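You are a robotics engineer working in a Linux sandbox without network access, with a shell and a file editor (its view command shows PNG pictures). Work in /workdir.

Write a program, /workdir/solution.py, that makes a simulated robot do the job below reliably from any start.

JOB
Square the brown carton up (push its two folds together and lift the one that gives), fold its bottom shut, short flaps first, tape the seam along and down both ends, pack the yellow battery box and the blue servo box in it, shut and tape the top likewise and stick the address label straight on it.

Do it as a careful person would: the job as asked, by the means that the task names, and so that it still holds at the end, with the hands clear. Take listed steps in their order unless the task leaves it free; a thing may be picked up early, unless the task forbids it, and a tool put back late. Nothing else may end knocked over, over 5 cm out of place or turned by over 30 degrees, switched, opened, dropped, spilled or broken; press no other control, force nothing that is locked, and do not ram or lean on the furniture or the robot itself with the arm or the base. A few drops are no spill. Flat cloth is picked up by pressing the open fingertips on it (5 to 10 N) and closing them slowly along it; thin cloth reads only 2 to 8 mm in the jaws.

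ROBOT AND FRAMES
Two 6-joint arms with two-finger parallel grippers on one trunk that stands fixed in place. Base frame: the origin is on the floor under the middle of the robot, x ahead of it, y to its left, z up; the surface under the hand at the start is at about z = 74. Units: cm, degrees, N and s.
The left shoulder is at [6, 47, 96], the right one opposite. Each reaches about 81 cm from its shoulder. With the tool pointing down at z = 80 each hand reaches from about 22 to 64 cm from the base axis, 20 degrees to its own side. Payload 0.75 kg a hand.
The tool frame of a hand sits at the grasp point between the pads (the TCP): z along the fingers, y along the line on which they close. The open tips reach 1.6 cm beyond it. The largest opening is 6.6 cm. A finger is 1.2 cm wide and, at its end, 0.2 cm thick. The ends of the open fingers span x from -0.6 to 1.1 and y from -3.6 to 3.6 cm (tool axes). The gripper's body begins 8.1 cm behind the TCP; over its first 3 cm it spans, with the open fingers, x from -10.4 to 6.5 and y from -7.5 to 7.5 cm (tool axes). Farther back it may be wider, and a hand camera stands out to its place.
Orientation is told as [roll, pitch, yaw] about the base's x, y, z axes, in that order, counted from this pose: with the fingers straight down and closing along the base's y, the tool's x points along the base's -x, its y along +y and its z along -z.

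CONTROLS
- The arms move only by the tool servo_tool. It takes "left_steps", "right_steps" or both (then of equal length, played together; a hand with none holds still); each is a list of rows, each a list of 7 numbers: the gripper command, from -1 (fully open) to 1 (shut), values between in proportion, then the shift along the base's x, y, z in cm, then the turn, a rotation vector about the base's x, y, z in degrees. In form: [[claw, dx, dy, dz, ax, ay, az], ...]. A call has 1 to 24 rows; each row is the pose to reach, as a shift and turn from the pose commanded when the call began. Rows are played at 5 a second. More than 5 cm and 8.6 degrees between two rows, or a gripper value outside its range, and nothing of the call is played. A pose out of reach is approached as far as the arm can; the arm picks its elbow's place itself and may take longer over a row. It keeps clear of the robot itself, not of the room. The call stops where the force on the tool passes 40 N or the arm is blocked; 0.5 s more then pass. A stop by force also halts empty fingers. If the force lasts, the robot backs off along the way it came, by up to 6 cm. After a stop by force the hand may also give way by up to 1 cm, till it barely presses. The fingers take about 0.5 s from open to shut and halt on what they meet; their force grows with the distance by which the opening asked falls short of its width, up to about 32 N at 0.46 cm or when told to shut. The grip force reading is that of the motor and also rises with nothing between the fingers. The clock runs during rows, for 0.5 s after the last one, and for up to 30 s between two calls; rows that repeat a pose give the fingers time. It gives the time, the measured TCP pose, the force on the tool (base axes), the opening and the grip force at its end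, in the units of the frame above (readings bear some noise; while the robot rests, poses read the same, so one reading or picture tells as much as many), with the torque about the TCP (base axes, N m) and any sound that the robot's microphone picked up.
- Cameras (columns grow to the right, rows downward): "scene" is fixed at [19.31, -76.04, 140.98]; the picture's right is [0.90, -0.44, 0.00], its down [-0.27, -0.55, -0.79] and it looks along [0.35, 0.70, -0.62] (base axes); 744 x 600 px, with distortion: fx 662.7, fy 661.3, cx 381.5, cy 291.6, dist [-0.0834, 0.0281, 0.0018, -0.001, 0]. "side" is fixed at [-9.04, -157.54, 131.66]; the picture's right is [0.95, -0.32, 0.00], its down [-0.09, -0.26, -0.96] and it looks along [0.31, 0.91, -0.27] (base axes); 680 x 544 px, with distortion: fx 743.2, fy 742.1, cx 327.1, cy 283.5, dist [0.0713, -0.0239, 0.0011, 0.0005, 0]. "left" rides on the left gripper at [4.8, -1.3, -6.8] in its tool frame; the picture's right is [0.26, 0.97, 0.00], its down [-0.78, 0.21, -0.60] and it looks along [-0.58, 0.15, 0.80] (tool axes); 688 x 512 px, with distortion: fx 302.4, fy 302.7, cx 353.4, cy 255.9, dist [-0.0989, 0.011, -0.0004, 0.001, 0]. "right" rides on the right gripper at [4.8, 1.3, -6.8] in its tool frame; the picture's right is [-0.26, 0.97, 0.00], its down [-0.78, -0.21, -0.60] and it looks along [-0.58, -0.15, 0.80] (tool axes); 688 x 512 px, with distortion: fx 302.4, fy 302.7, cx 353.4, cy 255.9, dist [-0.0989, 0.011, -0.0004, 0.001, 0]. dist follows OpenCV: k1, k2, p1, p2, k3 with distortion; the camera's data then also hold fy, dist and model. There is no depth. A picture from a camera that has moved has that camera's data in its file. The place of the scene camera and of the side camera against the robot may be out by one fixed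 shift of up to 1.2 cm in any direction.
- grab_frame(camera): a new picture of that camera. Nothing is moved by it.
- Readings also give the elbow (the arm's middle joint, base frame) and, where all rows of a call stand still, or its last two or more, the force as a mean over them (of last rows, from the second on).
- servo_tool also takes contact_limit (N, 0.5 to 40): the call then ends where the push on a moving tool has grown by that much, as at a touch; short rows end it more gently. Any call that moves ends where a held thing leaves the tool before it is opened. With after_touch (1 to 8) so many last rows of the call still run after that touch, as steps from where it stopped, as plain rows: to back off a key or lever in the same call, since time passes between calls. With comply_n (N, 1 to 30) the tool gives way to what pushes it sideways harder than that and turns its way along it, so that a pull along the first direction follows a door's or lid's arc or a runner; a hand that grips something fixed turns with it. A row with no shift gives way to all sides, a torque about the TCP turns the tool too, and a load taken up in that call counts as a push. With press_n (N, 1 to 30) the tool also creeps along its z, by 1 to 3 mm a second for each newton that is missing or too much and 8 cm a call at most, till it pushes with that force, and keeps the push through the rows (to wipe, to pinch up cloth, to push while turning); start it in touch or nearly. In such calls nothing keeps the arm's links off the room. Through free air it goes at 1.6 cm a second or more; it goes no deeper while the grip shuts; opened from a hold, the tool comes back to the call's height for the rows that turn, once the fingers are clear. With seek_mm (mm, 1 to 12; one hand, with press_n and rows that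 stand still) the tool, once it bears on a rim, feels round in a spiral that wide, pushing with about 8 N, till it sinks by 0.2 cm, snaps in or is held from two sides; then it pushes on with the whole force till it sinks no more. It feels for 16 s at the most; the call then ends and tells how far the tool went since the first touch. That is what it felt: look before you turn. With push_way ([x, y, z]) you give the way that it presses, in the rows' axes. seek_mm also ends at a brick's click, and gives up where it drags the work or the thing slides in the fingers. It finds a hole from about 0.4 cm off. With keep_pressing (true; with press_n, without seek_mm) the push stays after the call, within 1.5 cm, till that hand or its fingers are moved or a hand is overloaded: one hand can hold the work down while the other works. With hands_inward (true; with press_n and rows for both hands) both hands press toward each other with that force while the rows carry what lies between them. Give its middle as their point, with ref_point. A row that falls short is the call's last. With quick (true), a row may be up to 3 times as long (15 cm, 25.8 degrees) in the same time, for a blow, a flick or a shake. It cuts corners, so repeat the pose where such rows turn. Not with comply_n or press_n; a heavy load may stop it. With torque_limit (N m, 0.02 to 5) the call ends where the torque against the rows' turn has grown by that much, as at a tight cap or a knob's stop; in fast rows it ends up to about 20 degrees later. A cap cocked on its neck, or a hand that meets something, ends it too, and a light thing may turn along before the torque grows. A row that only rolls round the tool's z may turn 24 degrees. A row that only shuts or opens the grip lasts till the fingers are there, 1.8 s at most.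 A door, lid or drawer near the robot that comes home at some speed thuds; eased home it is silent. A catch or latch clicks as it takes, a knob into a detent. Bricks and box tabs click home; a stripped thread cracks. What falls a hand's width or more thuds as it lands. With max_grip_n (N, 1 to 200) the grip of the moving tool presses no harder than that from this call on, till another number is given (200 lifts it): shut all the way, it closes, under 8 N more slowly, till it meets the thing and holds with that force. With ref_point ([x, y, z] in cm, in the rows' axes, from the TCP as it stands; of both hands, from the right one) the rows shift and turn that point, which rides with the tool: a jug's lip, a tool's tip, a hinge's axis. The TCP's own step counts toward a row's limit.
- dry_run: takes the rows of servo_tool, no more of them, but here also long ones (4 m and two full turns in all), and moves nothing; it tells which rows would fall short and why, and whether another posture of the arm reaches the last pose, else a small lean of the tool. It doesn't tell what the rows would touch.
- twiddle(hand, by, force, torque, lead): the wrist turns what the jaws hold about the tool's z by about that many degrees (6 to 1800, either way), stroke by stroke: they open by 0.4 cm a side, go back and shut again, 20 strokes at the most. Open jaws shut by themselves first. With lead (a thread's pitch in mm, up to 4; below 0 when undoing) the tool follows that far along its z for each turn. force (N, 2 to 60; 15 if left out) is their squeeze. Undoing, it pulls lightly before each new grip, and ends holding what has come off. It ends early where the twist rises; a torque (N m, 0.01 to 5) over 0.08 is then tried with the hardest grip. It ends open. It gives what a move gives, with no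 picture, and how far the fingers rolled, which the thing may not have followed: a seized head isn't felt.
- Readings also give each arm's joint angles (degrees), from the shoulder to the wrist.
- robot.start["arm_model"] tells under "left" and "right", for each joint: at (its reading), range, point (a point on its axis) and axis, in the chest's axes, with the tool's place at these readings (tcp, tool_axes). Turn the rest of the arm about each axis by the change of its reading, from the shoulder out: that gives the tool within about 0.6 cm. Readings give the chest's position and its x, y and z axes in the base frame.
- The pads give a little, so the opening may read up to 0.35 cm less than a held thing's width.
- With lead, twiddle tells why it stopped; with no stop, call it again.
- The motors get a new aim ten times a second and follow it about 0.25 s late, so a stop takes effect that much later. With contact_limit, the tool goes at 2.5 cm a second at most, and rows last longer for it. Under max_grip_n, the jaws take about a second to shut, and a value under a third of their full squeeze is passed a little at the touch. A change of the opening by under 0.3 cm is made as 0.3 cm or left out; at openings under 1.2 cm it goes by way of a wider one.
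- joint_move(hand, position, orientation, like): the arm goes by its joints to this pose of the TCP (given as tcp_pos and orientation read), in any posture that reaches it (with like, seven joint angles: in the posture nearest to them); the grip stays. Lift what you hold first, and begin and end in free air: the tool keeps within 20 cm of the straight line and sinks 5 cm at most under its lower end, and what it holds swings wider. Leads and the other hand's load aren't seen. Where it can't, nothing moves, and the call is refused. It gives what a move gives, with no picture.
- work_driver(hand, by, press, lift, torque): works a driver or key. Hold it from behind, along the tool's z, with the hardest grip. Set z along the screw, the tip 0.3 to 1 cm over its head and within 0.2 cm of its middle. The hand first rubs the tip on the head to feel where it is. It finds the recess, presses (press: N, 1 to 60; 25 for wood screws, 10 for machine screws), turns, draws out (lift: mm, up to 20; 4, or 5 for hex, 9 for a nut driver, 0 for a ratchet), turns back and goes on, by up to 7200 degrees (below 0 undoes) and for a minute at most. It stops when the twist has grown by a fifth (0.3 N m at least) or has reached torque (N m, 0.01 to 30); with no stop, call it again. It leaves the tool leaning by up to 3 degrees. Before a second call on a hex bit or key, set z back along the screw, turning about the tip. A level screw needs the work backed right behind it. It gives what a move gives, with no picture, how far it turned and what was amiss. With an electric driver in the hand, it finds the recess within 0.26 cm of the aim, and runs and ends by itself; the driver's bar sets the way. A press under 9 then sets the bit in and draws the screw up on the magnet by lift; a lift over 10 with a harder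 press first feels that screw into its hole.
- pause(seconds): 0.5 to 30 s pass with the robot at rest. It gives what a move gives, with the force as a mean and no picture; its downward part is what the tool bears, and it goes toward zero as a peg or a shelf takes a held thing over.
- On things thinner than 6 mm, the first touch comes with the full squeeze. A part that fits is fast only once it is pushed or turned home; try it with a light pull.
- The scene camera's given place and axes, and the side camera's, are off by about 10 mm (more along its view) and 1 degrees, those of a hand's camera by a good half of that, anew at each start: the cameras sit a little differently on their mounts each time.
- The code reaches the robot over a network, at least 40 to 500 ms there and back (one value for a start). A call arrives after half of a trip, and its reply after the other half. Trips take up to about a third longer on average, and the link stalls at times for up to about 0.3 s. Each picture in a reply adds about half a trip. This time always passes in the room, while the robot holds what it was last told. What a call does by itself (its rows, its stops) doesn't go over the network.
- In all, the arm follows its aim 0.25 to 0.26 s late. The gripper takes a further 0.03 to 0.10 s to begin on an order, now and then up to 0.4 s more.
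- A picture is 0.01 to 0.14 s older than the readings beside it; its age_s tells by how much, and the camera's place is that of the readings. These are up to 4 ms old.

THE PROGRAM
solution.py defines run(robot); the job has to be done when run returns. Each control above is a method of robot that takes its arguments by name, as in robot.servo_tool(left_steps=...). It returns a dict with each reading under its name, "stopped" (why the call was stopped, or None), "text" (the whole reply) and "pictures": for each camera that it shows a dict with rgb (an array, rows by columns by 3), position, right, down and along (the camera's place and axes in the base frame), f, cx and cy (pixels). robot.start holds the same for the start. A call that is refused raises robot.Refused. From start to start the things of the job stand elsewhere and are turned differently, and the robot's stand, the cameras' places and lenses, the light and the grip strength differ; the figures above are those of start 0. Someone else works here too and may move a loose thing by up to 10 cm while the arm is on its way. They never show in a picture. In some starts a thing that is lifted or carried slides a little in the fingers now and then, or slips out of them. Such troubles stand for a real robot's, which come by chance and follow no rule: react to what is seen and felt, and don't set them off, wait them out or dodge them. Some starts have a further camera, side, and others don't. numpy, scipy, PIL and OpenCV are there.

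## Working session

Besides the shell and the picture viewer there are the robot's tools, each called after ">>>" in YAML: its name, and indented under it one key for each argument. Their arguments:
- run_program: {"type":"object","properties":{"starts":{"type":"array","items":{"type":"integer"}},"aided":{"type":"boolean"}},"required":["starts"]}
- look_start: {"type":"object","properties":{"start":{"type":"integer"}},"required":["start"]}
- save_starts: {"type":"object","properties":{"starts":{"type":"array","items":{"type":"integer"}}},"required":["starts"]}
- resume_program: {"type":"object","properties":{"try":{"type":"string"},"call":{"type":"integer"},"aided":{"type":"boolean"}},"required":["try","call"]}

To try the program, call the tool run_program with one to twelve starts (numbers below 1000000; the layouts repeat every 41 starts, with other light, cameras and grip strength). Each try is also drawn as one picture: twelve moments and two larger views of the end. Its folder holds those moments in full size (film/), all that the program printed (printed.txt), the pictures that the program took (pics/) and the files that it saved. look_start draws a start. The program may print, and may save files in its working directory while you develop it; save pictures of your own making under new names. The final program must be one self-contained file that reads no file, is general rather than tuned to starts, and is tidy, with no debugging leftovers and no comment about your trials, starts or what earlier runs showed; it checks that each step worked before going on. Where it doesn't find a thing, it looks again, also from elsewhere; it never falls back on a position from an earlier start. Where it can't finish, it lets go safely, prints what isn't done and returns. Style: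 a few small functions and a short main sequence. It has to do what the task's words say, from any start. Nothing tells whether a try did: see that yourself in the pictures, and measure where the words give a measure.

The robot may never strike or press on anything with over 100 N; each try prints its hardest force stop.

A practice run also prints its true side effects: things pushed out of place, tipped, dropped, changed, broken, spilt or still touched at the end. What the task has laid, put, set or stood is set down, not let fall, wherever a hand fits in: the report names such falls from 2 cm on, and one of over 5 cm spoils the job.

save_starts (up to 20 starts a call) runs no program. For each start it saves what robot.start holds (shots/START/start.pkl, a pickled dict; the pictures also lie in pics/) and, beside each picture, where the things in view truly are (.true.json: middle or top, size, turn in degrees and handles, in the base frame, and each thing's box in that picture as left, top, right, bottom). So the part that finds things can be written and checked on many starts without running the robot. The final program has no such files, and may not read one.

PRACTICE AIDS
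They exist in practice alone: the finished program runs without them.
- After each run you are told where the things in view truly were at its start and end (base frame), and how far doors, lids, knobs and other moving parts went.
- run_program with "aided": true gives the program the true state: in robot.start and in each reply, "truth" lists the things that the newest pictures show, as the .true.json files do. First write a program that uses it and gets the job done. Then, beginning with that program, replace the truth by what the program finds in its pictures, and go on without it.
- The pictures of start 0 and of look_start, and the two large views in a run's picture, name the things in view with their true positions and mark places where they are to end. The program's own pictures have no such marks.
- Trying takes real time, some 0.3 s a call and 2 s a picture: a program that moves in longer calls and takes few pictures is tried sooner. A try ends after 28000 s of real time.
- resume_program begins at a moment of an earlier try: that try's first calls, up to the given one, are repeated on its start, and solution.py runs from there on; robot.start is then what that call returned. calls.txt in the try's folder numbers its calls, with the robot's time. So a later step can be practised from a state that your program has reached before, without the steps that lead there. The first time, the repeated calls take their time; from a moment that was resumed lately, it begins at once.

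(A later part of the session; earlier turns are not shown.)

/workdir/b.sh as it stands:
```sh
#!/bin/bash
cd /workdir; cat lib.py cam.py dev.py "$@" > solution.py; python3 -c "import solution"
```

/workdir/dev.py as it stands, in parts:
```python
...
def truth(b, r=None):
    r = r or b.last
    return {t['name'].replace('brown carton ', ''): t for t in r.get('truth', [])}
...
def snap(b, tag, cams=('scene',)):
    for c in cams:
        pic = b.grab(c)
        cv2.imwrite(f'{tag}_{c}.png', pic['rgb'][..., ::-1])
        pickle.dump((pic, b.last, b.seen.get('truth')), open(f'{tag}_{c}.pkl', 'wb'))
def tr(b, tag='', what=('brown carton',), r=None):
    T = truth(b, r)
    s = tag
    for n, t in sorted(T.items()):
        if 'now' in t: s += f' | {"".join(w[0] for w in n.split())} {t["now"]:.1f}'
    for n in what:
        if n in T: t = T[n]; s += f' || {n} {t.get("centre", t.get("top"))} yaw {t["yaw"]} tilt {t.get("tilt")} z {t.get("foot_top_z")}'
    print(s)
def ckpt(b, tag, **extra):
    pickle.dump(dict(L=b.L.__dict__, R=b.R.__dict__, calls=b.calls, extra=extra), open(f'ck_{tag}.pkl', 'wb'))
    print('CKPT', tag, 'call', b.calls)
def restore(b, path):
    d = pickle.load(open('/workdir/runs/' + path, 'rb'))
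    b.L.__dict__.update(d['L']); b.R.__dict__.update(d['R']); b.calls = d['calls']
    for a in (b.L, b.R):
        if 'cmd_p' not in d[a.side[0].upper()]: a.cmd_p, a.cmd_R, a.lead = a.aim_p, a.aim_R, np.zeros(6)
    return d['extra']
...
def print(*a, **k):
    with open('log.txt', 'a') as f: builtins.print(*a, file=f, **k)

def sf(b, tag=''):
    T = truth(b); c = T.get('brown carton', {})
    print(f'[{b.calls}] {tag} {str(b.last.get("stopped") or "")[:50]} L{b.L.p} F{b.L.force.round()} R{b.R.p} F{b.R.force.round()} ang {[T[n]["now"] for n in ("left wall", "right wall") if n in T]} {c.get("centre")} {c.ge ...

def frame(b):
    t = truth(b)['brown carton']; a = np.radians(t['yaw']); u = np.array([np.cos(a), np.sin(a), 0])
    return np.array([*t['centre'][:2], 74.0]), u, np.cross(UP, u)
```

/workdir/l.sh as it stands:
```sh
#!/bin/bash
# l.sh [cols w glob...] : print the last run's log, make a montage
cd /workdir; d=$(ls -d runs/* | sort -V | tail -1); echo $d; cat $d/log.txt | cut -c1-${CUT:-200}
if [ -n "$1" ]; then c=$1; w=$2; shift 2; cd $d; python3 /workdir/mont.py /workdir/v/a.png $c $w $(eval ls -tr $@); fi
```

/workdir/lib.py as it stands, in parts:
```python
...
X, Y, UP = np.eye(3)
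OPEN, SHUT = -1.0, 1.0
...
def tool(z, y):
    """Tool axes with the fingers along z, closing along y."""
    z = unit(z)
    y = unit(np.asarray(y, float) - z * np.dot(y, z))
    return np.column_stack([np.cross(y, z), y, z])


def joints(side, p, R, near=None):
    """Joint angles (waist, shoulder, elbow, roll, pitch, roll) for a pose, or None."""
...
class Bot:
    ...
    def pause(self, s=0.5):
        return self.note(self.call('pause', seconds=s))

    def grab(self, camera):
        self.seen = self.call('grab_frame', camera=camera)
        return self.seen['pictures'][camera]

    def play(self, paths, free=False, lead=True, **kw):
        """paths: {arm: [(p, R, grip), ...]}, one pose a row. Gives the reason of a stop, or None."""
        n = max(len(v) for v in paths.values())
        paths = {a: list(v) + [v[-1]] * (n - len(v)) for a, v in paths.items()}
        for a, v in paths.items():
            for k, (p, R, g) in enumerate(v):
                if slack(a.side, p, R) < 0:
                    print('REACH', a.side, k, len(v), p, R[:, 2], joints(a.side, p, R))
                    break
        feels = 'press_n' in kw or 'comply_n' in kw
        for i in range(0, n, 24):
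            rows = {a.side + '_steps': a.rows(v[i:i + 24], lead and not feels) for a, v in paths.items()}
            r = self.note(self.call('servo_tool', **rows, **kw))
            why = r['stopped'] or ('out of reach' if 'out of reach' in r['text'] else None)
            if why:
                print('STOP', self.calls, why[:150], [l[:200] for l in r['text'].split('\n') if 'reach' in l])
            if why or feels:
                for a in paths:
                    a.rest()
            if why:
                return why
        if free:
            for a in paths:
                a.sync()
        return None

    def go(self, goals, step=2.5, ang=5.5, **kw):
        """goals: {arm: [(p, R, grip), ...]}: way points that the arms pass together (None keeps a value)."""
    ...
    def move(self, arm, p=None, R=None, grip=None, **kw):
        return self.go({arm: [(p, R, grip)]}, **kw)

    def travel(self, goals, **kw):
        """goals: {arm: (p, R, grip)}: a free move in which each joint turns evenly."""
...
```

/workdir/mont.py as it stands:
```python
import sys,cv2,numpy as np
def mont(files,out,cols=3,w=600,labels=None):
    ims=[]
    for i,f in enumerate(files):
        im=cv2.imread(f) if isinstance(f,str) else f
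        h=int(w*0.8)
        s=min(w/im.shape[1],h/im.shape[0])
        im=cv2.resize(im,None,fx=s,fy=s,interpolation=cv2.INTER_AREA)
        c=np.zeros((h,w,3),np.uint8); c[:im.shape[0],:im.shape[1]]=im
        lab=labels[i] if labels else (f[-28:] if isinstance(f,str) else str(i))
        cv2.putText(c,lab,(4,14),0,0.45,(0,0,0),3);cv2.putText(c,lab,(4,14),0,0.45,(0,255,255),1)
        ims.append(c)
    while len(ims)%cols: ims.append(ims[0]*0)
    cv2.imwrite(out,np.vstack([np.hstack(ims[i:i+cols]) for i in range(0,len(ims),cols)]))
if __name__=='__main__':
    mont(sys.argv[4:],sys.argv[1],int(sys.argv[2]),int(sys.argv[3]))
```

```bash
cd /workdir; ./l.sh 3 600 '[ab]_*.png'
```

```text
runs/030_start13
[ 12.94 -13.47   0.  ]
-12.3 [ 12.8  -12.36   0.  ] [-3.2 -5.   4.7]
 | bbf 0.0 | btf 0.0 | bw 178.0 | fbf 0.0 | ftf 0.0 | lbf 0.4 | ltf 0.0 | lw 2.0 | rbf -0.0 | rtf -0.0 | rw 2.0 || brown carton [45.9, -2.2, 74.2] yaw -89.0 tilt 0 z [74.0, 74.4]
-11.7 [ 12.68 -11.94  -0.03] [-5.3 -5.4  3.5]
 | bbf 0.0 | btf 0.0 | bw 178.0 | fbf 0.0 | ftf 0.0 | lbf 0.4 | ltf 0.0 | lw 2.0 | rbf -0.0 | rtf -0.0 | rw 2.0 || brown carton [45.9, -2.2, 74.2] yaw -89.0 tilt 0 z [74.0, 74.4]
-11.2 [ 12.75 -11.53  -0.07] [-5.8 -5.7  3.9]
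 | bbf 0.0 | btf 0.0 | bw 178.0 | fbf 0.0 | ftf 0.0 | lbf 0.4 | ltf 0.0 | lw 2.0 | rbf 0.0 | rtf -0.0 | rw 2.0 || brown carton [46.1, -2.0, 74.2] yaw -88.0 tilt 0 z [74.0, 74.4]
-10.7 [ 12.74 -11.12  -0.09] [-6.2 -4.9  4.3]
 | bbf 0.0 | btf 0.0 | bw 178.0 | fbf 0.0 | ftf 0.0 | lbf 0.4 | ltf 0.0 | lw 2.0 | rbf -0.1 | rtf -0.0 | rw 2.0 || brown carton [46.3, -1.9, 74.2] yaw -87.0 tilt 0 z [74.0, 74.4]
-10.7 0.8 [ 12.72 -11.     0.48] [ 0.8  6.6 -7.7]
 | bbf -2.3 | btf 0.0 | bw 178.0 | fbf 0.0 | ftf 0.0 | lbf 0.4 | ltf 0.0 | lw 2.0 | rbf 0.4 | rtf -0.0 | rw 2.0 || brown carton [46.3, -1.8, 74.2] yaw -87.0 tilt 0 z [74.0, 74.3]
-10.4 1.4 [ 12.87 -10.86   0.78] [-3.7 -1.5 -6.6]
 | bbf -4.7 | btf 0.0 | bw 178.0 | fbf 0.0 | ftf 0.0 | lbf 0.4 | ltf 0.0 | lw 2.0 | rbf 0.4 | rtf -0.0 | rw 2.0 || brown carton [46.3, -1.8, 74.2] yaw -86.0 tilt 0 z [74.0, 74.3]
-9.8 2 [ 12.9  -10.3    1.23] [-4.6 -2.3 -8.1]
 | bbf -8.2 | btf 0.0 | bw 178.0 | fbf 0.0 | ftf 0.0 | lbf 0.4 | ltf 0.0 | lw 2.0 | rbf 0.4 | rtf -0.0 | rw 2.0 || brown carton [46.5, -1.6, 74.2] yaw -85.0 tilt 0 z [74.0, 74.3]
-9 3 [12.93 -9.62  1.98] [-5.3 -2.  -9.3]
 | bbf -14.5 | btf 0.0 | bw 178.0 | fbf 0.0 | ftf 0.0 | lbf 0.3 | ltf 0.0 | lw 2.0 | rbf 0.4 | rtf -0.0 | rw 2.0 || brown carton [46.7, -1.3, 74.2] yaw -83.0 tilt 0 z [74.0, 74.3]
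-8 4 [12.94 -8.69  2.81] [-5.8 -1.8 -8.4]
 | bbf -21.4 | btf 0.0 | bw 178.0 | fbf 0.0 | ftf 0.1 | lbf 0.3 | ltf 0.0 | lw 2.0 | rbf 0.4 | rtf -0.0 | rw 2.0 || brown carton [46.9, -1.0, 74.2] yaw -81.0 tilt 0 z [74.0, 74.3]
-7 5 [12.85 -7.63  3.94] [-6.7 -3.6 -6.8]
 | bbf -31.9 | btf 0.0 | bw 178.0 | fbf 0.0 | ftf 0.1 | lbf 0.3 | ltf 0.0 | lw 2.0 | rbf 0.4 | rtf -0.0 | rw 2.0 || brown carton [47.0, -0.8, 74.2] yaw -80.0 tilt 0 z [74.0, 74.3]
CKPT a call 43
```

View /workdir/v/a.png

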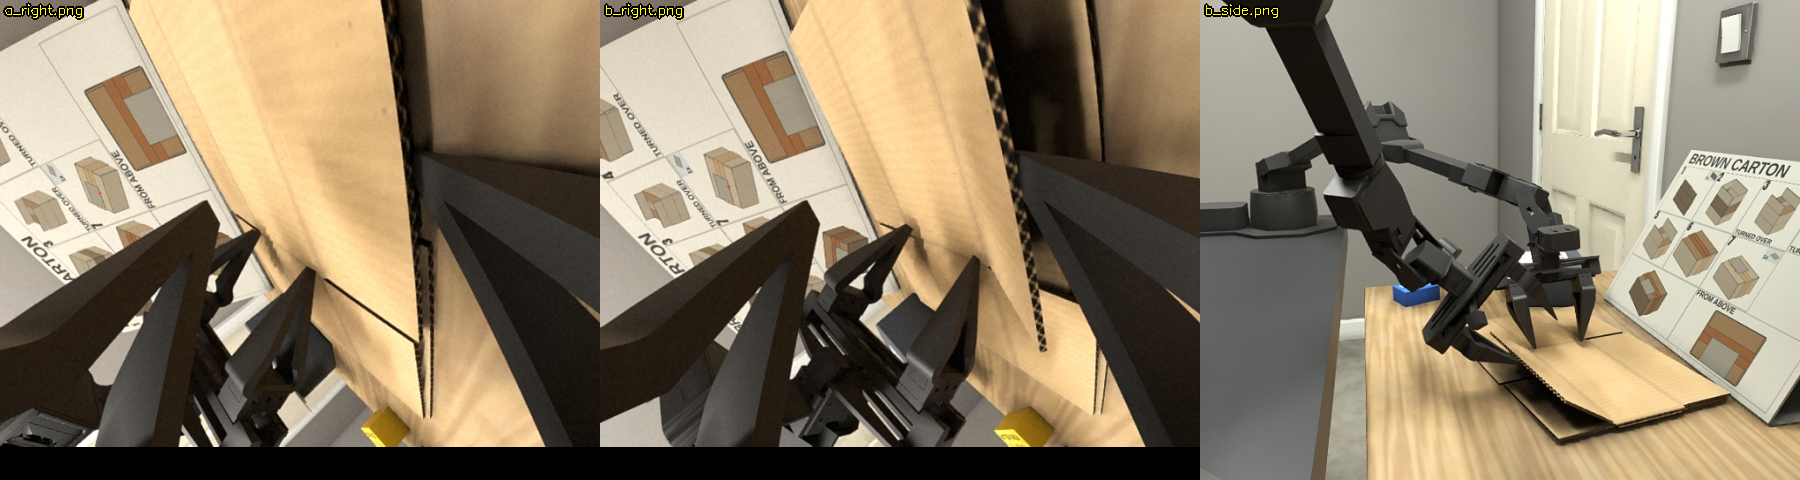

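```bash
cd /workdir
cat > e.py <<'EOF'
def run(robot):
    b = Bot(robot); L, R = b.L, b.R
    x = restore(b, '030_start13/ck_a.pkl'); z0 = x['z0']; b.grab('right'); b.pause()
    c, u, h = frame(b)
    def P(a, d, z): return c + a * u + d * h + z * UP
    e = np.radians(40); RR = tool(h * np.cos(e) - UP * np.sin(e), -UP)
    tipR = np.array([0, 3.4, 1.6])
    def tp(): t = R.p + R.R @ tipR - c; return np.array([t @ u, t @ h, t[2]])
    def fl(tag): T = truth(b); print(tag, tp(), R.force, T['back bottom flap']['now'], T['brown carton']['centre'], T['brown carton']['yaw'])
    def at(al, r=6.2): al = np.radians(al); return P(8, -4.55 - r * np.cos(al), 0.6 + z0 + r * np.sin(al)) - RR @ tipR
    fl('start')
    b.move(R, P(12, -11, 2) - RR @ tipR, RR, step=0.5); fl('rel')
    b.move(R, P(8, -11, 1) - RR @ tipR, RR, step=0.5); fl('rel'); b.pause(5); fl('rel 5s')
    for top in (45, 60):
        b.go({R: [(at(a), RR) for a in range(15, top + 16, 15)]}, step=0.5); fl('up')
        b.move(R, at(10), RR, step=0.5); fl('rel'); b.pause(3); fl('rel 3s')
    snap(b, 'b', ['right', 'side'])
    ckpt(b, 'a', c=c, u=u, z0=z0)
EOF
./b.sh e.py
```

```text
(no output)
```

>>> resume_program:
  try: "030_start13"
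  call: 43
  aided: true

```text
start 13: the program ran to its end; ended at 112 s after 13 calls; force stops 0; side effects: parcel back is still touched; picture: runs/031_start13/film.png
truly, at the start (base frame, cm): brown carton middle [37.1, 2.3, 74.2], turned -90.0 degrees; yellow battery box middle [39.3, 23.6, 75.7], turned -106.0 degrees; brown carton inside top [33.2, 2.3, 81.3], turned -90.0 degrees; blue servo box middle [30.3, 22.1, 75.4], turned 24.0 degrees; address label middle [51.9, 19.0, 81.5], turned -102.0 degrees; brown carton back bottom flap middle [29.0, -11.7, 75.1], turned to 0.0 degrees (shut 90.0, open 0.0); brown carton back wall middle [37.1, -11.7, 75.1], turned to 178.0 degrees (shut 90.0, open 0.0); brown carton right bottom flap middle [29.4, -14.7, 74.4], turned to -0.0 degrees (shut 90.0, open 0.0); brown carton front bottom flap middle [29.0, 2.3, 74.2], turned to 0.0 degrees (shut 90.0, open 0.0); brown carton left bottom flap middle [29.4, 5.3, 74.8], turned to 0.0 degrees (shut 90.0, open 0.0); brown carton right wall middle [37.2, -14.8, 74.4], turned to 2.0 degrees (shut 90.0, open 0.0); brown carton left wall middle [37.1, 5.3, 74.8], turned to 2.0 degrees (shut 90.0, open 0.0); brown carton back top flap middle [45.3, -11.7, 75.1], turned to 0.0 degrees (shut 90.0, open 0.0); brown carton right top flap middle [44.9, -14.7, 74.4], turned to -0.0 degrees (shut 90.0, open 0.0); brown carton front top flap middle [45.3, 2.3, 74.2], turned to 0.0 degrees (shut 90.0, open 0.0); brown carton left top flap middle [44.9, 5.3, 74.8], turned to 0.0 degrees (shut 90.0, open 0.0)
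truly, at the end (base frame, cm): brown carton middle [46.9, -0.8, 74.2], turned -79.0 degrees; yellow battery box middle [39.3, 23.6, 75.7], turned -106.0 degrees; brown carton inside top [43.0, -1.6, 81.3], turned -79.0 degrees; blue servo box middle [30.3, 22.1, 75.4], turned 24.0 degrees; address label middle [51.9, 19.0, 81.5], turned -102.0 degrees; brown carton back bottom flap middle [42.1, -16.0, 77.1], turned to -34.7 degrees (shut 90.0, open 0.0); brown carton left wall middle [46.3, 2.1, 74.8], turned to 2.0 degrees (shut 90.0, open 0.0); brown carton front bottom flap middle [38.9, -2.3, 74.2], turned to 0.0 degrees (shut 90.0, open 0.0); brown carton back wall middle [49.4, -14.6, 75.1], turned to 178.0 degrees (shut 90.0, open 0.0); brown carton right bottom flap middle [42.4, -19.0, 74.4], turned to 0.4 degrees (shut 90.0, open 0.0); brown carton front top flap middle [54.9, 0.7, 74.2], turned to 0.1 degrees (shut 90.0, open 0.0); brown carton left bottom flap middle [38.7, 0.7, 74.8], turned to 0.3 degrees (shut 90.0, open 0.0); brown carton left top flap middle [53.9, 3.6, 74.8], turned to 0.0 degrees (shut 90.0, open 0.0); brown carton right wall middle [50.0, -17.6, 74.4], turned to 2.0 degrees (shut 90.0, open 0.0); brown carton back top flap middle [57.4, -13.1, 75.1], turned to 0.0 degrees (shut 90.0, open 0.0); brown carton right top flap middle [57.6, -16.1, 74.4], turned to -0.0 degrees (shut 90.0, open 0.0)
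truly, parts that move: brown carton back bottom flap turns from 90 (shut) to 0 (open) degrees: 0 at the start, -71.5 to 0 on the way, -34.7 at the end; brown carton back wall turns from 90 (shut) to 0 (open) degrees: 178 at the start, 178 to 178 on the way, 178 at the end; brown carton right bottom flap turns from 90 (shut) to 0 (open) degrees: -0 at the start, -0.1 to 0.4 on the way, 0.4 at the end; brown carton front bottom flap turns from 90 (shut) to 0 (open) degrees: 0 at the start, 0 to 0 on the way, 0 at the end; brown carton left bottom flap turns from 90 (shut) to 0 (open) degrees: 0 at the start, 0 to 0.4 on the way, 0.3 at the end; brown carton right wall turns from 90 (shut) to 0 (open) degrees: 2 at the start, 2 to 2 on the way, 2 at the end; brown carton left wall turns from 90 (shut) to 0 (open) degrees: 2 at the start, 2 to 2 on the way, 2 at the end; brown carton back top flap turns from 90 (shut) to 0 (open) degrees: 0 at the start, 0 to 0 on the way, 0 at the end
```

```bash
cd /workdir; ./l.sh 3 600 '[ab]_*.png'
```

```text
runs/031_start13
start [ 12.64 -10.79   4.12] [-5.54 -2.37 -6.88] -33.7 [47.0, -0.8, 74.2] -80.0
rel [ 12.05 -11.23   1.79] [0.6 2.  1.9] -16.1 [47.0, -0.8, 74.2] -80.0
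rel [  7.62 -11.15   0.85] [-1.8 -5.6  3.2] -15.8 [47.0, -0.8, 74.2] -80.0
rel 5s [  7.49 -11.08   0.88] [-1.88 -4.85  2.82] -15.8 [46.9, -0.8, 74.2] -80.0
up [ 7.61 -8.5   4.51] [-7.3 -2.  -6.5] -50.7 [46.9, -0.8, 74.2] -79.0
rel [  7.84 -10.98   1.25] [1.7 2.3 2.8] -23.4 [46.9, -0.8, 74.2] -79.0
rel 3s [  7.93 -11.06   1.14] [1.23 1.16 2.47] -23.4 [46.9, -0.8, 74.2] -80.0
up [ 7.56 -6.97  5.31] [-12.6  -8.7   1.4] -71.5 [46.9, -0.8, 74.2] -79.0
rel [  7.89 -10.94   1.19] [2.  1.2 2.2] -34.7 [46.9, -0.8, 74.2] -79.0
rel 3s [  7.99 -11.02   1.09] [1.12 1.05 2.47] -34.7 [46.9, -0.8, 74.2] -79.0
CKPT a call 56
```

```bash
cd /workdir
cat lay.py | head -40; python3 lay.py | cut -c1-200
```

```text
import json,numpy as np
def things(s):
    d={}
    for c in ('scene','side','left','right'):
        try:
            for t in json.load(open(f'/workdir/shots/{s}/pics/000_{c}.true.json'))['things']: d[t['name']]=t
        except FileNotFoundError: pass
    return d
if __name__=='__main__':
  for s in range(41):
    d=things(s)
    if 'brown carton' not in d: print(s,'no carton'); continue
    c=np.array(d['brown carton']['centre'][:2]); a=np.radians(d['brown carton']['yaw']); u=np.array([np.cos(a),np.sin(a)]); h=np.array([-u[1],u[0]])
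    f=lambda n:'%5.0f,%4.0f'%((np.array(d[n]['centre'][:2])-c)@u,(np.array(d[n]['centre'][:2])-c)@h) if n in d else '     -    '
    print('%2d c=%4.0f,%4.0f yaw %4.0f'%(s,*c,d['brown carton']['yaw']),'gun',f('red tape gun'),'yel',f('yellow battery box'),'blu',f('blue servo box'),'lab',f('address label'), 'gunxy',d.get('red tape gun',{}).get('centre',[0,0])[:2])
 0 c=  38, -13 yaw  -77 gun      -     yel   -20,  10 blu   -18,  -4 lab   -16,  20 gunxy [0, 0]
 1 c=  44,   3 yaw  -99 gun    30,  12 yel   -18,  -2 blu   -22, -14 lab   -22,  11 gunxy [51.0, -29.2]
 2 c=  41,  -9 yaw  -98 gun      -     yel   -26,  -5 blu   -18, -15 lab   -25,  12 gunxy [0, 0]
 3 c=  43,  -8 yaw  -84 gun      -     yel   -25,  -1 blu   -25, -10 lab   -21,  16 gunxy [0, 0]
 4 c=  44,  -9 yaw -113 gun      -     yel   -19, -13 blu    -9, -20 lab   -24,   1 gunxy [0, 0]
 5 c=  43, -22 yaw  -83 gun    30,   1 yel   -25,   5 blu   -17,  -7 lab   -20,  14 gunxy [48.1, -51.9]
 6 c=  46,  -5 yaw -105 gun    31,  10 yel   -20,  -8 blu   -19, -18 lab   -24,   1 gunxy [47.6, -37.6]
 7 c=  37, -10 yaw  -95 gun      -     yel   -22,   7 blu   -19,  -5 lab   -18,  19 gunxy [0, 0]
 8 c=  51,  -6 yaw  -93 gun      -     yel    -8, -19 blu   -21, -18 lab   -20,   4 gunxy [0, 0]
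 9 c=  46, -13 yaw -117 gun    29,  14 yel   -16, -14 blu   -13, -21 lab   -24,  -1 gunxy [45.8, -45.6]
10 c=  43, -15 yaw -101 gun      -     yel   -22,  -8 blu   -14, -16 lab   -25,   5 gunxy [0, 0]
11 c=  37, -12 yaw  -93 gun      -     yel   -21,  10 blu   -17,  -2 lab   -22,  25 gunxy [0, 0]
12 c=  40, -10 yaw  -77 gun      -     yel   -17,   7 blu   -18,  -4 lab   -19,  20 gunxy [0, 0]
13 c=  37,   2 yaw  -90 gun      -     yel   -21,   2 blu   -20,  -7 lab   -17,  15 gunxy [0, 0]
14 c=  45,  -6 yaw -118 gun      -     yel   -22,  -8 blu    -8, -18 lab   -28,   3 gunxy [0, 0]
15 c=  44, -10 yaw  -68 gun      -     yel   -14,  14 blu   -25,   4 lab   -14,  27 gunxy [0, 0]
16 no carton
17 c=  40, -15 yaw  -91 gun    31,   5 yel   -25,   4 blu   -22,  -7 lab   -20,  17 gunxy [44.8, -46.2]
18 c=  41,  -5 yaw  -74 gun      -     yel   -21,   2 blu   -27,   4 lab   -16,  20 gunxy [0, 0]
19 c=  46, -12 yaw -102 gun    31,   6 yel   -19,  -2 blu   -16, -12 lab   -25,  12 gunxy [45.2, -44.3]
20 c=  41, -11 yaw  -86 gun      -     yel   -20,   1 blu   -20,  -8 lab   -19,  14 gunxy [0, 0]
21 c=  41,  -6 yaw  -52 gun      -     yel   -16,  17 blu   -22,   6 lab   -10,  26 gunxy [0, 0]
22 c=  31, -10 yaw  -81 gun      -     yel   -20,  10 blu   -20,   2 lab   -18,  23 gunxy [0, 0]
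23 c=  47, -21 yaw  -91 gun      -     yel   -18,  -2 blu   -17, -13 lab   -23,   7 gunxy [0, 0]
24 c=  49,  -4 yaw -136 gun      -     yel   -10, -21 blu    -3, -29 lab   -19,  -8 gunxy [0, 0]
25 c=  34, -13 yaw  -53 gun      -     yel   -11,  17 blu   -18,   7 lab    -6,  25 gunxy [0, 0]
26 c=  48,  -4 yaw  -90 gun      -     yel   -23,  -9 blu   -15,  -9 lab   -22,  15 gunxy [0, 0]
27 c=  43, -14 yaw  -90 gun      -     yel   -18,   1 blu   -18, -11 lab   -22,  15 gunxy [0, 0]
28 c=  41, -12 yaw  -74 gun      -     yel   -18,   7 blu   -20,  -4 lab   -14,  23 gunxy [0, 0]
29 c=  47, -12 yaw -117 gun    30,  15 yel   -15, -11 blu    -9, -20 lab   -25,   6 gunxy [47.0, -45.4]
30 c=  37,   3 yaw  -75 gun      -     yel   -18,  13 blu   -16,   5 lab   -11,  24 gunxy [0, 0]
31 c=  50,  -3 yaw  -90 gun    35,  -2 yel   -12, -14 blu   -21, -14 lab   -19,   6 gunxy [47.7, -37.3]
32 c=  43, -14 yaw  -90 gun      -     yel   -18,   4 blu   -24,  -9 lab   -22,  15 gunxy [0, 0]
33 c=  43, -14 yaw  -86 gun      -     yel   -22,   6 blu   -15, -11 lab   -21,  22 gunxy [0, 0]
34 c=  28,  -4 yaw  -86 gun      -     yel   -18,  12 blu     2,  21 lab   -22,  25 gunxy [0, 0]
35 c=  47, -16 yaw  -87 gun      -     yel   -16,  -9 blu   -26, -12 lab   -22,   8 gunxy [0, 0]
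36 c=  43, -14 yaw  -78 gun      -     yel   -21,  12 blu   -19,   2 lab   -18,  24 gunxy [0, 0]
37 c=  41, -15 yaw  -89 gun    30,   3 yel   -19,   3 blu   -16,  -9 lab   -23,  19 gunxy [44.9, -44.7]
38 c=  39,   1 yaw -100 gun      -     yel   -16,   8 blu    -1,  20 lab   -20,  16 gunxy [0, 0]
39 c=  41, -11 yaw  -80 gun      -     yel   -20,   7 blu   -22,  -6 lab   -14,  19 gunxy [0, 0]
40 c=  45,  -6 yaw  -70 gun      -     yel   -22,   4 blu   -24,  -4 lab   -18,  15 gunxy [0, 0]
```

```bash
cd /workdir; cat > e.py <<'EOF'
def run(robot):
    b = Bot(robot); L, R = b.L, b.R
    x = restore(b, '031_start13/ck_a.pkl'); z0 = x['z0']; b.grab('right'); b.pause()
    c, u, h = frame(b)
    def P(a, d, z): return c + a * u + d * h + z * UP
    e = np.radians(40); tipR = np.array([0, 3.4, 1.6])
    def tp(a): t = a.p + a.R @ tipR - c; return np.array([t @ u, t @ h, t[2]])
    b.move(R, R.aim_p - 5 * h + 5 * UP - 8 * Y, free=True)
    p, RL = L.p, L.R; d = np.array([-4, -9, 0])
    b.play({L: [(p, RL, OPEN)] * 2 + [(p + k / 10 * d, RL, OPEN) for k in range(1, 11)] + [(p + d, RL, OPEN)] * 3}, press_n=10, push_way=[0, 0, -1])
    b.move(L, L.p + 8 * UP + 5 * Y, free=True)
    b.grab('right'); b.pause(); sf(b, 'slid'); c, u, h = frame(b)
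    RR = tool(h * np.cos(e) - UP * np.sin(e), -UP); RL = tool(u * np.cos(e) - UP * np.sin(e), -UP)
    b.travel({L: (P(-12.5, -2, 6) - RL @ tipR, RL, OPEN)})
    b.go({R: [(P(13, -13.5, 3) - RR @ tipR, RR), (P(13, -10, 1.5) - RR @ tipR, RR), (P(13, -7, 1.0) - RR @ tipR, RR)]}, step=1, free=True); sf(b, 'in'); print(tp(R))
    b.play({R: [(R.aim_p, RR, OPEN)] * 12}, press_n=9, push_way=[0, 0, -1], keep_pressing=True); sf(b, 'pin'); print(tp(R))
    c, u, h = frame(b)
    b.move(L, P(-12.5, -2, 2.5) - RL @ tipR, RL, free=True)
    b.move(L, L.aim_p - 4.5 * UP, step=0.4, contact_limit=4, lead=False); print(tp(L)); zl = tp(L)[2]
    b.move(L, P(-12.5, -2, zl + 0.1) - RL @ tipR, RL, step=0.4)
    b.move(L, P(-9, -2, zl + 0.1) - RL @ tipR, RL, step=0.4); sf(b, 'under'); print(tp(L))
    snap(b, 'a', ['left', 'right'])
    ckpt(b, 'a', c=c, u=u, zl=zl)
    for al in (5, 10, 15, 20, 25, 30):
        t = np.radians(al)
        b.move(L, P(10 - 18.5 * np.cos(t), -2, zl + 18.5 * np.sin(t)) - RL @ tipR, RL, step=0.6); sf(b, al); print(tp(L))
    snap(b, 'b', ['left', 'side'])
    b.move(L, P(-9, -2, zl + 0.3) - RL @ tipR, RL, step=1); b.move(L, P(-13, -2, zl + 1) - RL @ tipR, RL, step=1); sf(b, 'rel')
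    ckpt(b, 'b', c=c, u=u, zl=zl)
EOF
./b.sh e.py
```

```text
(no output)
```

>>> resume_program:
  try: "031_start13"
  call: 56
  aided: true

```text
start 13: the program ran to its end; ended at 157 s after 26 calls; force stops 0; side effects: parcel right bottom is still touched; picture: runs/032_start13/film.png
truly, at the start (base frame, cm): brown carton middle [37.1, 2.3, 74.2], turned -90.0 degrees; yellow battery box middle [39.3, 23.6, 75.7], turned -106.0 degrees; brown carton inside top [33.2, 2.3, 81.3], turned -90.0 degrees; blue servo box middle [30.3, 22.1, 75.4], turned 24.0 degrees; address label middle [51.9, 19.0, 81.5], turned -102.0 degrees; brown carton back bottom flap middle [29.0, -11.7, 75.1], turned to 0.0 degrees (shut 90.0, open 0.0); brown carton back wall middle [37.1, -11.7, 75.1], turned to 178.0 degrees (shut 90.0, open 0.0); brown carton right bottom flap middle [29.4, -14.7, 74.4], turned to -0.0 degrees (shut 90.0, open 0.0); brown carton front bottom flap middle [29.0, 2.3, 74.2], turned to 0.0 degrees (shut 90.0, open 0.0); brown carton left bottom flap middle [29.4, 5.3, 74.8], turned to 0.0 degrees (shut 90.0, open 0.0); brown carton right wall middle [37.2, -14.8, 74.4], turned to 2.0 degrees (shut 90.0, open 0.0); brown carton left wall middle [37.1, 5.3, 74.8], turned to 2.0 degrees (shut 90.0, open 0.0); brown carton back top flap middle [45.3, -11.7, 75.1], turned to 0.0 degrees (shut 90.0, open 0.0); brown carton right top flap middle [44.9, -14.7, 74.4], turned to -0.0 degrees (shut 90.0, open 0.0); brown carton front top flap middle [45.3, 2.3, 74.2], turned to 0.0 degrees (shut 90.0, open 0.0); brown carton left top flap middle [44.9, 5.3, 74.8], turned to 0.0 degrees (shut 90.0, open 0.0)
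truly, at the end (base frame, cm): brown carton middle [47.3, 0.4, 75.4], turned -81.0 degrees; yellow battery box middle [39.4, 23.8, 75.7], turned -106.0 degrees; brown carton inside top [43.5, -1.0, 82.5], turned -81.0 degrees; blue servo box middle [30.3, 22.1, 75.4], turned 24.0 degrees; address label middle [51.9, 19.0, 81.5], turned -102.0 degrees; brown carton back bottom flap middle [41.9, -14.8, 77.5], turned to -30.1 degrees (shut 90.0, open 0.0); brown carton back wall middle [49.4, -13.5, 75.7], turned to 173.2 degrees (shut 90.0, open 0.0); brown carton right bottom flap middle [42.2, -17.5, 74.2], turned to 0.0 degrees (shut 90.0, open 0.0); brown carton right wall middle [49.9, -16.4, 74.2], turned to 6.8 degrees (shut 90.0, open 0.0); brown carton left bottom flap middle [39.2, 2.1, 76.9], turned to 0.3 degrees (shut 90.0, open 0.0); brown carton left wall middle [46.9, 3.3, 76.9], turned to 6.8 degrees (shut 90.0, open 0.0); brown carton front bottom flap middle [39.3, -0.8, 75.4], turned to 0.0 degrees (shut 90.0, open 0.0); brown carton back top flap middle [57.5, -12.3, 75.7], turned to 0.0 degrees (shut 90.0, open 0.0); brown carton right top flap middle [57.5, -15.2, 74.2], turned to 0.0 degrees (shut 90.0, open 0.0); brown carton left top flap middle [54.6, 4.4, 76.9], turned to 0.0 degrees (shut 90.0, open 0.0); label feeder middle [54.4, 18.5, 77.7], turned -102.0 degrees
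truly, parts that move: brown carton back bottom flap turns from 90 (shut) to 0 (open) degrees: 0 at the start, -71.5 to 0 on the way, -30.1 at the end; brown carton back wall turns from 90 (shut) to 0 (open) degrees: 178 at the start, 160.1 to 178 on the way, 173.2 at the end; brown carton right bottom flap turns from 90 (shut) to 0 (open) degrees: -0 at the start, -0.1 to 0.4 on the way, 0 at the end; brown carton front bottom flap turns from 90 (shut) to 0 (open) degrees: 0 at the start, 0 to 0 on the way, 0 at the end; brown carton left bottom flap turns from 90 (shut) to 0 (open) degrees: 0 at the start, 0 to 0.3 on the way, 0.3 at the end; brown carton right wall turns from 90 (shut) to 0 (open) degrees: 2 at the start, 2 to 19.9 on the way, 6.8 at the end; brown carton left wall turns from 90 (shut) to 0 (open) degrees: 2 at the start, 2 to 19.9 on the way, 6.8 at the end; brown carton back top flap turns from 90 (shut) to 0 (open) degrees: 0 at the start, 0 to 0 on the way, 0 at the end
```

```bash
cd /workdir; ./l.sh 2 600 '[ab]_*.png'
```

```text
runs/032_start13
REACH left 4 15 [46.28 -8.46 78.25] [ 0.03 -0.51 -0.86] [ 48.79  72.25  25.53  21.41  58.67 -48.5 ]
STOP 60 out of reach ['left hand out of reach, approached as far as the arm can: row 4 (row 4: joint 2 at its end (1 is at the shoulder); short by 0.2 cm and 0.0 degrees)']
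[63] slid  L[47.13 -0.97 82.62] F[ 11. -11.  -3.] R[ 33.81 -19.27  84.29] F[ 3.  4. -4.] ang [2.0, 2.0] [46.5, 0.4, 74.2] -80.0 tilt 0
[65] in  L[42.71 11.38 84.69] F[ 6. -3. -3.] R[ 42.74 -13.35  78.36] F[-5. -5.  3.] ang [2.0, 2.0] [46.5, 0.4, 74.2] -80.0 tilt 0
[12.86 -7.06  0.73]
[66] pin  L[42.71 11.41 84.72] F[ 5. -3. -4.] R[ 43.   -13.19  77.73] F[-8. -7. 11.] ang [2.0, 2.0] [46.6, 0.4, 74.5] -80.0 tilt 2
[12.77 -6.73  0.09]
STOP 68 stopped in row 5 (left hand): the force on the tool changed by as much as was asked; the commanded pose now lies on the row's line, as far along as th []
[-12.33  -2.02   1.38]
[70] under  L[43.35  8.47 78.7 ] F[-5.  6.  4.] R[ 43.18 -13.2   77.76] F[-5. -5. 10.] ang [3.3, 3.3] [46.8, 0.3, 74.8] -81.0 tilt 3
[-9.52 -1.75  1.08]
CKPT a call 72
[73] 5  L[43.31  7.74 79.74] F[-2.  3. -5.] R[ 43.23 -13.18  77.76] F[-5. -6. 12.] ang [7.3, 7.3] [46.9, 0.2, 75.5] -81.0 tilt 7
[-8.82 -1.95  2.12]
[74] 10  L[43.42  7.44 81.28] F[-2.  3. -4.] R[ 43.25 -13.19  77.76] F[-4. -5. 12.] ang [11.7, 11.7] [47.0, 0.1, 76.2] -81.0 tilt 12
[-8.51 -1.9   3.66]
[75] 15  L[43.53  7.04 82.85] F[-2.  3. -6.] R[ 43.27 -13.18  77.75] F[-4. -5. 12.] ang [16.3, 16.3] [47.0, 0.0, 77.0] -81.0 tilt 16
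[-8.1  -1.86  5.23]
[76] 20  L[43.58  6.76 83.76] F[  2.   2. -10.] R[ 43.29 -13.16  77.76] F[-4. -6. 12.] ang [18.9, 18.9] [47.1, -0.2, 77.4] -81.0 tilt 19
[-7.85 -1.87  6.16]
[77] 25  L[43.83  6.71 84.31] F[  2.   5. -14.] R[ 43.4  -13.14  77.88] F[-4. -7. 13.] ang [19.0, 19.0] [47.3, -0.2, 77.8] -82.0 tilt 20
[-7.8  -1.66  6.72]
[78] 30  L[44.38  6.51 85.48] F[  4.  10. -15.] R[ 43.51 -13.12  78.2 ] F[-6. -9. 15.] ang [19.7, 19.7] [47.8, -0.2, 78.6] -83.0 tilt 22
[-7.54 -1.14  7.9 ]
[82] rel  L[42.49 11.97 79.67] F[ 6. -4. -5.] R[ 43.32 -13.16  77.73] F[-5. -5. 12.] ang [6.8, 6.8] [47.3, 0.4, 75.4] -81.0 tilt 7
CKPT b call 82
```

```bash
cd /workdir
cat > e.py <<'EOF'
def run(robot):
    b = Bot(robot); L, R = b.L, b.R
    x = restore(b, '032_start13/ck_b.pkl')
    def P(a, d, z): return c + a * u + d * h + z * UP
    def pose(tip, Rm): return tip - 1.6 * Rm[:, 2], Rm
    b.move(L, L.aim_p + 10 * UP - 4 * X, free=True)
    p, RR = R.p, R.R; d = np.array([-6, -13, 0])
    b.play({R: [(p, RR, OPEN)] * 2 + [(p + k / 12 * d, RR, OPEN) for k in range(1, 13)] + [(p + d, RR, OPEN)] * 3}, press_n=9, push_way=[0, 0, -1])
    b.grab('right'); b.pause(); sf(b, 'slid'); c, u, h = frame(b)
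    b.go({R: [(R.p + 0.7 * UP, None), (R.p - 6 * h + 2.5 * UP, None), (R.p - 7 * h + 14 * UP, None)]}, free=True)
    b.grab('scene'); b.pause(); sf(b, 'out'); c, u, h = frame(b)
    RL = tool(-UP + 0.65 * u, -h); RR = tool(-UP - 0.3 * u, -h)
    print(joints('left', *pose(P(-12, 0, 1), RL)), joints('right', *pose(P(26, 0, 1), RR)))
    b.travel({L: (*pose(P(-12, 0, 8), RL), OPEN), R: (*pose(P(26, 0, 12), RR), OPEN)})
    b.go({L: [pose(P(-12, 0, 3), RL)], R: [pose(P(26, 0, 3), RR)]}, free=True)
    for a in (L, R):
        b.move(a, a.aim_p - 4.5 * UP, step=0.4, contact_limit=4, lead=False)
    zl, zr = (a.p[2] + 1.6 * a.R[2, 2] - 74 for a in (L, R)); print(zl, zr)
    b.grab('scene'); b.pause(); sf(b); c, u, h = frame(b)
    snap(b, 'a', ['left', 'right'])
    ckpt(b, 'a', c=c, u=u, zl=zl, zr=zr)
EOF
./b.sh e.py
```

```text
(no output)
```

>>> resume_program:
  try: "032_start13"
  call: 82
  aided: true

```text
start 13: the program crashed; ended at 181 s after 13 calls; force stops 0; side effects: parcel gun is still touched; picture: runs/033_start13/film.png
truly, at the start (base frame, cm): brown carton middle [37.1, 2.3, 74.2], turned -90.0 degrees; yellow battery box middle [39.3, 23.6, 75.7], turned -106.0 degrees; brown carton inside top [33.2, 2.3, 81.3], turned -90.0 degrees; blue servo box middle [30.3, 22.1, 75.4], turned 24.0 degrees; address label middle [51.9, 19.0, 81.5], turned -102.0 degrees; brown carton back bottom flap middle [29.0, -11.7, 75.1], turned to 0.0 degrees (shut 90.0, open 0.0); brown carton back wall middle [37.1, -11.7, 75.1], turned to 178.0 degrees (shut 90.0, open 0.0); brown carton right bottom flap middle [29.4, -14.7, 74.4], turned to -0.0 degrees (shut 90.0, open 0.0); brown carton front bottom flap middle [29.0, 2.3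, 74.2], turned to 0.0 degrees (shut 90.0, open 0.0); brown carton left bottom flap middle [29.4, 5.3, 74.8], turned to 0.0 degrees (shut 90.0, open 0.0); brown carton right wall middle [37.2, -14.8, 74.4], turned to 2.0 degrees (shut 90.0, open 0.0); brown carton left wall middle [37.1, 5.3, 74.8], turned to 2.0 degrees (shut 90.0, open 0.0); brown carton back top flap middle [45.3, -11.7, 75.1], turned to 0.0 degrees (shut 90.0, open 0.0); brown carton right top flap middle [44.9, -14.7, 74.4], turned to -0.0 degrees (shut 90.0, open 0.0); brown carton front top flap middle [45.3, 2.3, 74.2], turned to 0.0 degrees (shut 90.0, open 0.0); brown carton left top flap middle [44.9, 5.3, 74.8], turned to 0.0 degrees (shut 90.0, open 0.0)
truly, at the end (base frame, cm): yellow battery box middle [39.4, 23.8, 75.7], turned -106.0 degrees; brown carton inside top [35.7, -19.1, 81.3], turned -70.0 degrees; blue servo box middle [30.3, 22.1, 75.4], turned 24.0 degrees; address label middle [51.9, 19.0, 81.5], turned -102.0 degrees; brown carton right bottom flap middle [37.9, -36.4, 74.5], turned to 0.1 degrees (shut 90.0, open 0.0); brown carton back bottom flap middle [37.0, -33.5, 77.1], turned to -32.4 degrees (shut 90.0, open 0.0); red tape gun middle [43.0, -47.8, 76.9], turned -1.0 degrees; brown carton right wall middle [45.2, -33.8, 74.5], turned to 2.5 degrees (shut 90.0, open 0.0); brown carton back wall middle [44.1, -30.9, 75.2], turned to 177.5 degrees (shut 90.0, open 0.0); brown carton left wall middle [38.4, -14.9, 74.9], turned to 2.5 degrees (shut 90.0, open 0.0); brown carton left bottom flap middle [31.1, -17.5, 74.9], turned to 0.1 degrees (shut 90.0, open 0.0); brown carton right top flap middle [52.5, -31.2, 74.5], turned to 0.1 degrees (shut 90.0, open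 0.0); brown carton left top flap middle [45.7, -12.3, 74.9], turned to -0.6 degrees (shut 90.0, open 0.0); brown carton front bottom flap middle [31.8, -20.5, 74.2], turned to 0.3 degrees (shut 90.0, open 0.0); brown carton back top flap middle [51.8, -28.2, 75.2], turned to -0.0 degrees (shut 90.0, open 0.0); brown carton front top flap middle [47.1, -15.0, 74.2], turned to 1.1 degrees (shut 90.0, open 0.0)
truly, parts that move: brown carton back bottom flap turns from 90 (shut) to 0 (open) degrees: 0 at the start, -34.7 to 0 on the way, -32.4 at the end; brown carton back wall turns from 90 (shut) to 0 (open) degrees: 178 at the start, 160.1 to 178 on the way, 177.5 at the end; brown carton right bottom flap turns from 90 (shut) to 0 (open) degrees: -0 at the start, -0.1 to 0.4 on the way, 0.1 at the end; brown carton front bottom flap turns from 90 (shut) to 0 (open) degrees: 0 at the start, 0 to 0.3 on the way, 0.3 at the end; brown carton left bottom flap turns from 90 (shut) to 0 (open) degrees: 0 at the start, 0 to 0.3 on the way, 0.1 at the end; brown carton right wall turns from 90 (shut) to 0 (open) degrees: 2 at the start, 2 to 19.9 on the way, 2.5 at the end; brown carton left wall turns from 90 (shut) to 0 (open) degrees: 2 at the start, 2 to 19.9 on the way, 2.5 at the end; brown carton back top flap turns from 90 (shut) to 0 (open) degrees: 0 at the start, 0 to 0 on the way, -0 at the end
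Traceback (most recent call last):
  File "solution.py", line 317, in run
    b.grab('scene'); b.pause(); sf(b); c, u, h = frame(b)
                                                 ~~~~~^^^
  File "solution.py", line 297, in frame
    t = truth(b)['brown carton']; a = np.radians(t['yaw']); u = np.array([np.cos(a), np.sin(a), 0])
        ~~~~~~~~^^^^^^^^^^^^^^^^
KeyError: 'brown carton'
```

```bash
cd /workdir; ./l.sh 2 600 '[ab]_*.png'
```

```text
runs/033_start13
[86] slid  L[38.53 11.88 89.82] F[ 5. -3. -3.] R[ 38.16 -24.33  77.65] F[ 5. 12. 14.] ang [3.1, 3.1] [42.0, -10.1, 74.7] -80.0 tilt 3
[89] out  L[38.5  11.89 89.85] F[ 4. -2. -3.] R[ 30.4  -27.3   90.08] F[-0.  0. -6.] ang [5.7, 5.7] [34.3, -15.6, 79.6] -80.0 tilt 27
[ 58.33  42.44  92.03  39.56  18.42 123.49] [  -0.54   24.14  123.19   26.72   38.93 -122.37]
STOP 92 stopped in row 3 (left hand): the force on the tool changed by as much as was asked; the commanded pose now lies on the row's line, as far along as th []
STOP 93 stopped in row 3 (right hand): the force on the tool changed by as much as was asked; the commanded pose now lies on the row's line, as far along as t []
2.0677128952203816 2.879100597203916
[95]   L[31.68 -2.56 77.42] F[-1.  0.  0.] R[ 38.63 -41.52  78.43] F[-3.  1. -1.] ang [2.5, 2.5] None None tilt Nonels: cannot access '[ab]_*.png': No such file or directory
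Traceback (most recent call last):
  File "/workdir/mont.py", line 16, in <module>
    mont(sys.argv[4:],sys.argv[1],int(sys.argv[2]),int(sys.argv[3]))
    ~~~~^^^^^^^^^^^^^^^^^^^^^^^^^^^^^^^^^^^^^^^^^^^^^^^^^^^^^^^^^^^^
  File "/workdir/mont.py", line 14, in mont
    cv2.imwrite(out,np.vstack([np.hstack(ims[i:i+cols]) for i in range(0,len(ims),cols)]))
                    ~~~~~~~~~^^^^^^^^^^^^^^^^^^^^^^^^^^^^^^^^^^^^^^^^^^^^^^^^^^^^^^^^^^^^
ValueError: need at least one array to concatenate
```

```bash
cd /workdir
cat >> dev.py <<'EOF'
def frame(b):
    T = truth(b)
    if 'brown carton' not in T:
        for cam in ('scene', 'right', 'left'):
            b.grab(cam); b.pause(); T = truth(b)
            if 'brown carton' in T: break
    t = T['brown carton']; a = np.radians(t['yaw']); u = np.array([np.cos(a), np.sin(a), 0])
    return np.array([*t['centre'][:2], 74.0]), u, np.cross(UP, u)
TIP = np.array([0, 0, 1.6])
def down(b, a, d=4.5):
    b.move(a, a.aim_p - d * UP, step=0.4, contact_limit=4, lead=False)
EOF
sed -i "s/print('STOP', self.calls, why\[:150\]/'changed by as much' in why or print('STOP', self.calls, why[:150]/" lib.py
cat > e.py <<'EOF'
def run(robot):
    b = Bot(robot); L, R = b.L, b.R
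    x = restore(b, '029_start13/ck_a.pkl'); c, u = x['c'], x['u']; h = np.cross(UP, u)
    def P(a, d, z): return c + a * u + d * h + z * UP
    def tp(a, T=TIP): t = a.p + a.R @ T - c; return np.array([t @ u, t @ h, t[2]])
    e = np.radians(47); RR = tool(h * np.cos(e) - UP * np.sin(e), -UP)
    b.move(R, R.p + 3 * UP, free=True)
    b.move(R, P(14, -13, 2) - RR @ TIP, RR, SHUT, free=True); down(b, R); z0 = tp(R)[2]; print(tp(R))
    b.grab('right')
    for d, z in ((-13, .15), (-11.1, .15), (-10.9, 1.5), (-10, 3), (-9, 4.2), (-9.5, 1.2)):
        b.move(R, P(14, d, z0 + z) - RR @ TIP, RR, step=0.4); print(d, z, tp(R), R.force); tr(b)
    b.play({R: [(R.aim_p, RR, SHUT)] * 12}, press_n=12, push_way=[0, 0, -1], keep_pressing=True); sf(b, 'pin'); print(tp(R))
    snap(b, 'a', ['right', 'side'])
    b.move(L, L.p + 8 * UP - 3 * X + 3 * Y, free=True); sf(b)
    p = R.p; d = np.array([-4, -9, 0])
    b.play({R: [(p, RR, SHUT)] * 2 + [(p + k / 12 * d, RR, SHUT) for k in range(1, 13)] + [(p + d, RR, SHUT)] * 3}, press_n=13, push_way=[0, 0, -1], keep_pressing=True)
    c, u, h = frame(b); sf(b, 'slid'); print(tp(R))
    e = np.radians(45); tipL = np.array([0, 3.4, 1.6]); RL = tool(u * np.cos(e) - UP * np.sin(e), -UP)
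    b.travel({L: (P(-12.5, -3, 7) - RL @ tipL, RL, OPEN)})
    b.move(L, P(-12.5, -3, 3) - RL @ tipL, RL, free=True); down(b, L); zl = tp(L, tipL)[2]; print(zl)
    b.move(L, P(-12.5, -3, zl + 0.1) - RL @ tipL, RL, step=0.4)
    b.move(L, P(-9, -3, zl + 0.1) - RL @ tipL, RL, step=0.4); sf(b, 'under'); print(tp(L, tipL))
    ckpt(b, 'a', c=c, u=u, zl=zl)
    for al in (10, 20, 30, 40, 50):
        t = np.radians(al)
        b.move(L, P(10 - 18.5 * np.cos(t), -3, zl + 18.5 * np.sin(t)) - RL @ tipL, RL, step=0.6); sf(b, al); print(tp(L, tipL))
    snap(b, 'b', ['left', 'side'])
    b.go({L: [(P(10 - 19 * np.cos(t), -3, zl + 19 * np.sin(t)) - RL @ tipL, RL) for t in np.radians([35, 20, 5])] + [(P(-13, -3, zl + 2) - RL @ tipL, RL)]}, step=1); sf(b, 'rel')
    b.go({R: [(R.p + 0.8 * UP, None), (R.p - 4 * h + 2 * UP, None)]}, free=True); sf(b, 'out'); b.pause(5); sf(b, 'out'); tr(b)
    ckpt(b, 'b', c=c, u=u, zl=zl)
EOF
./b.sh e.py
```

```text
(no output)
```

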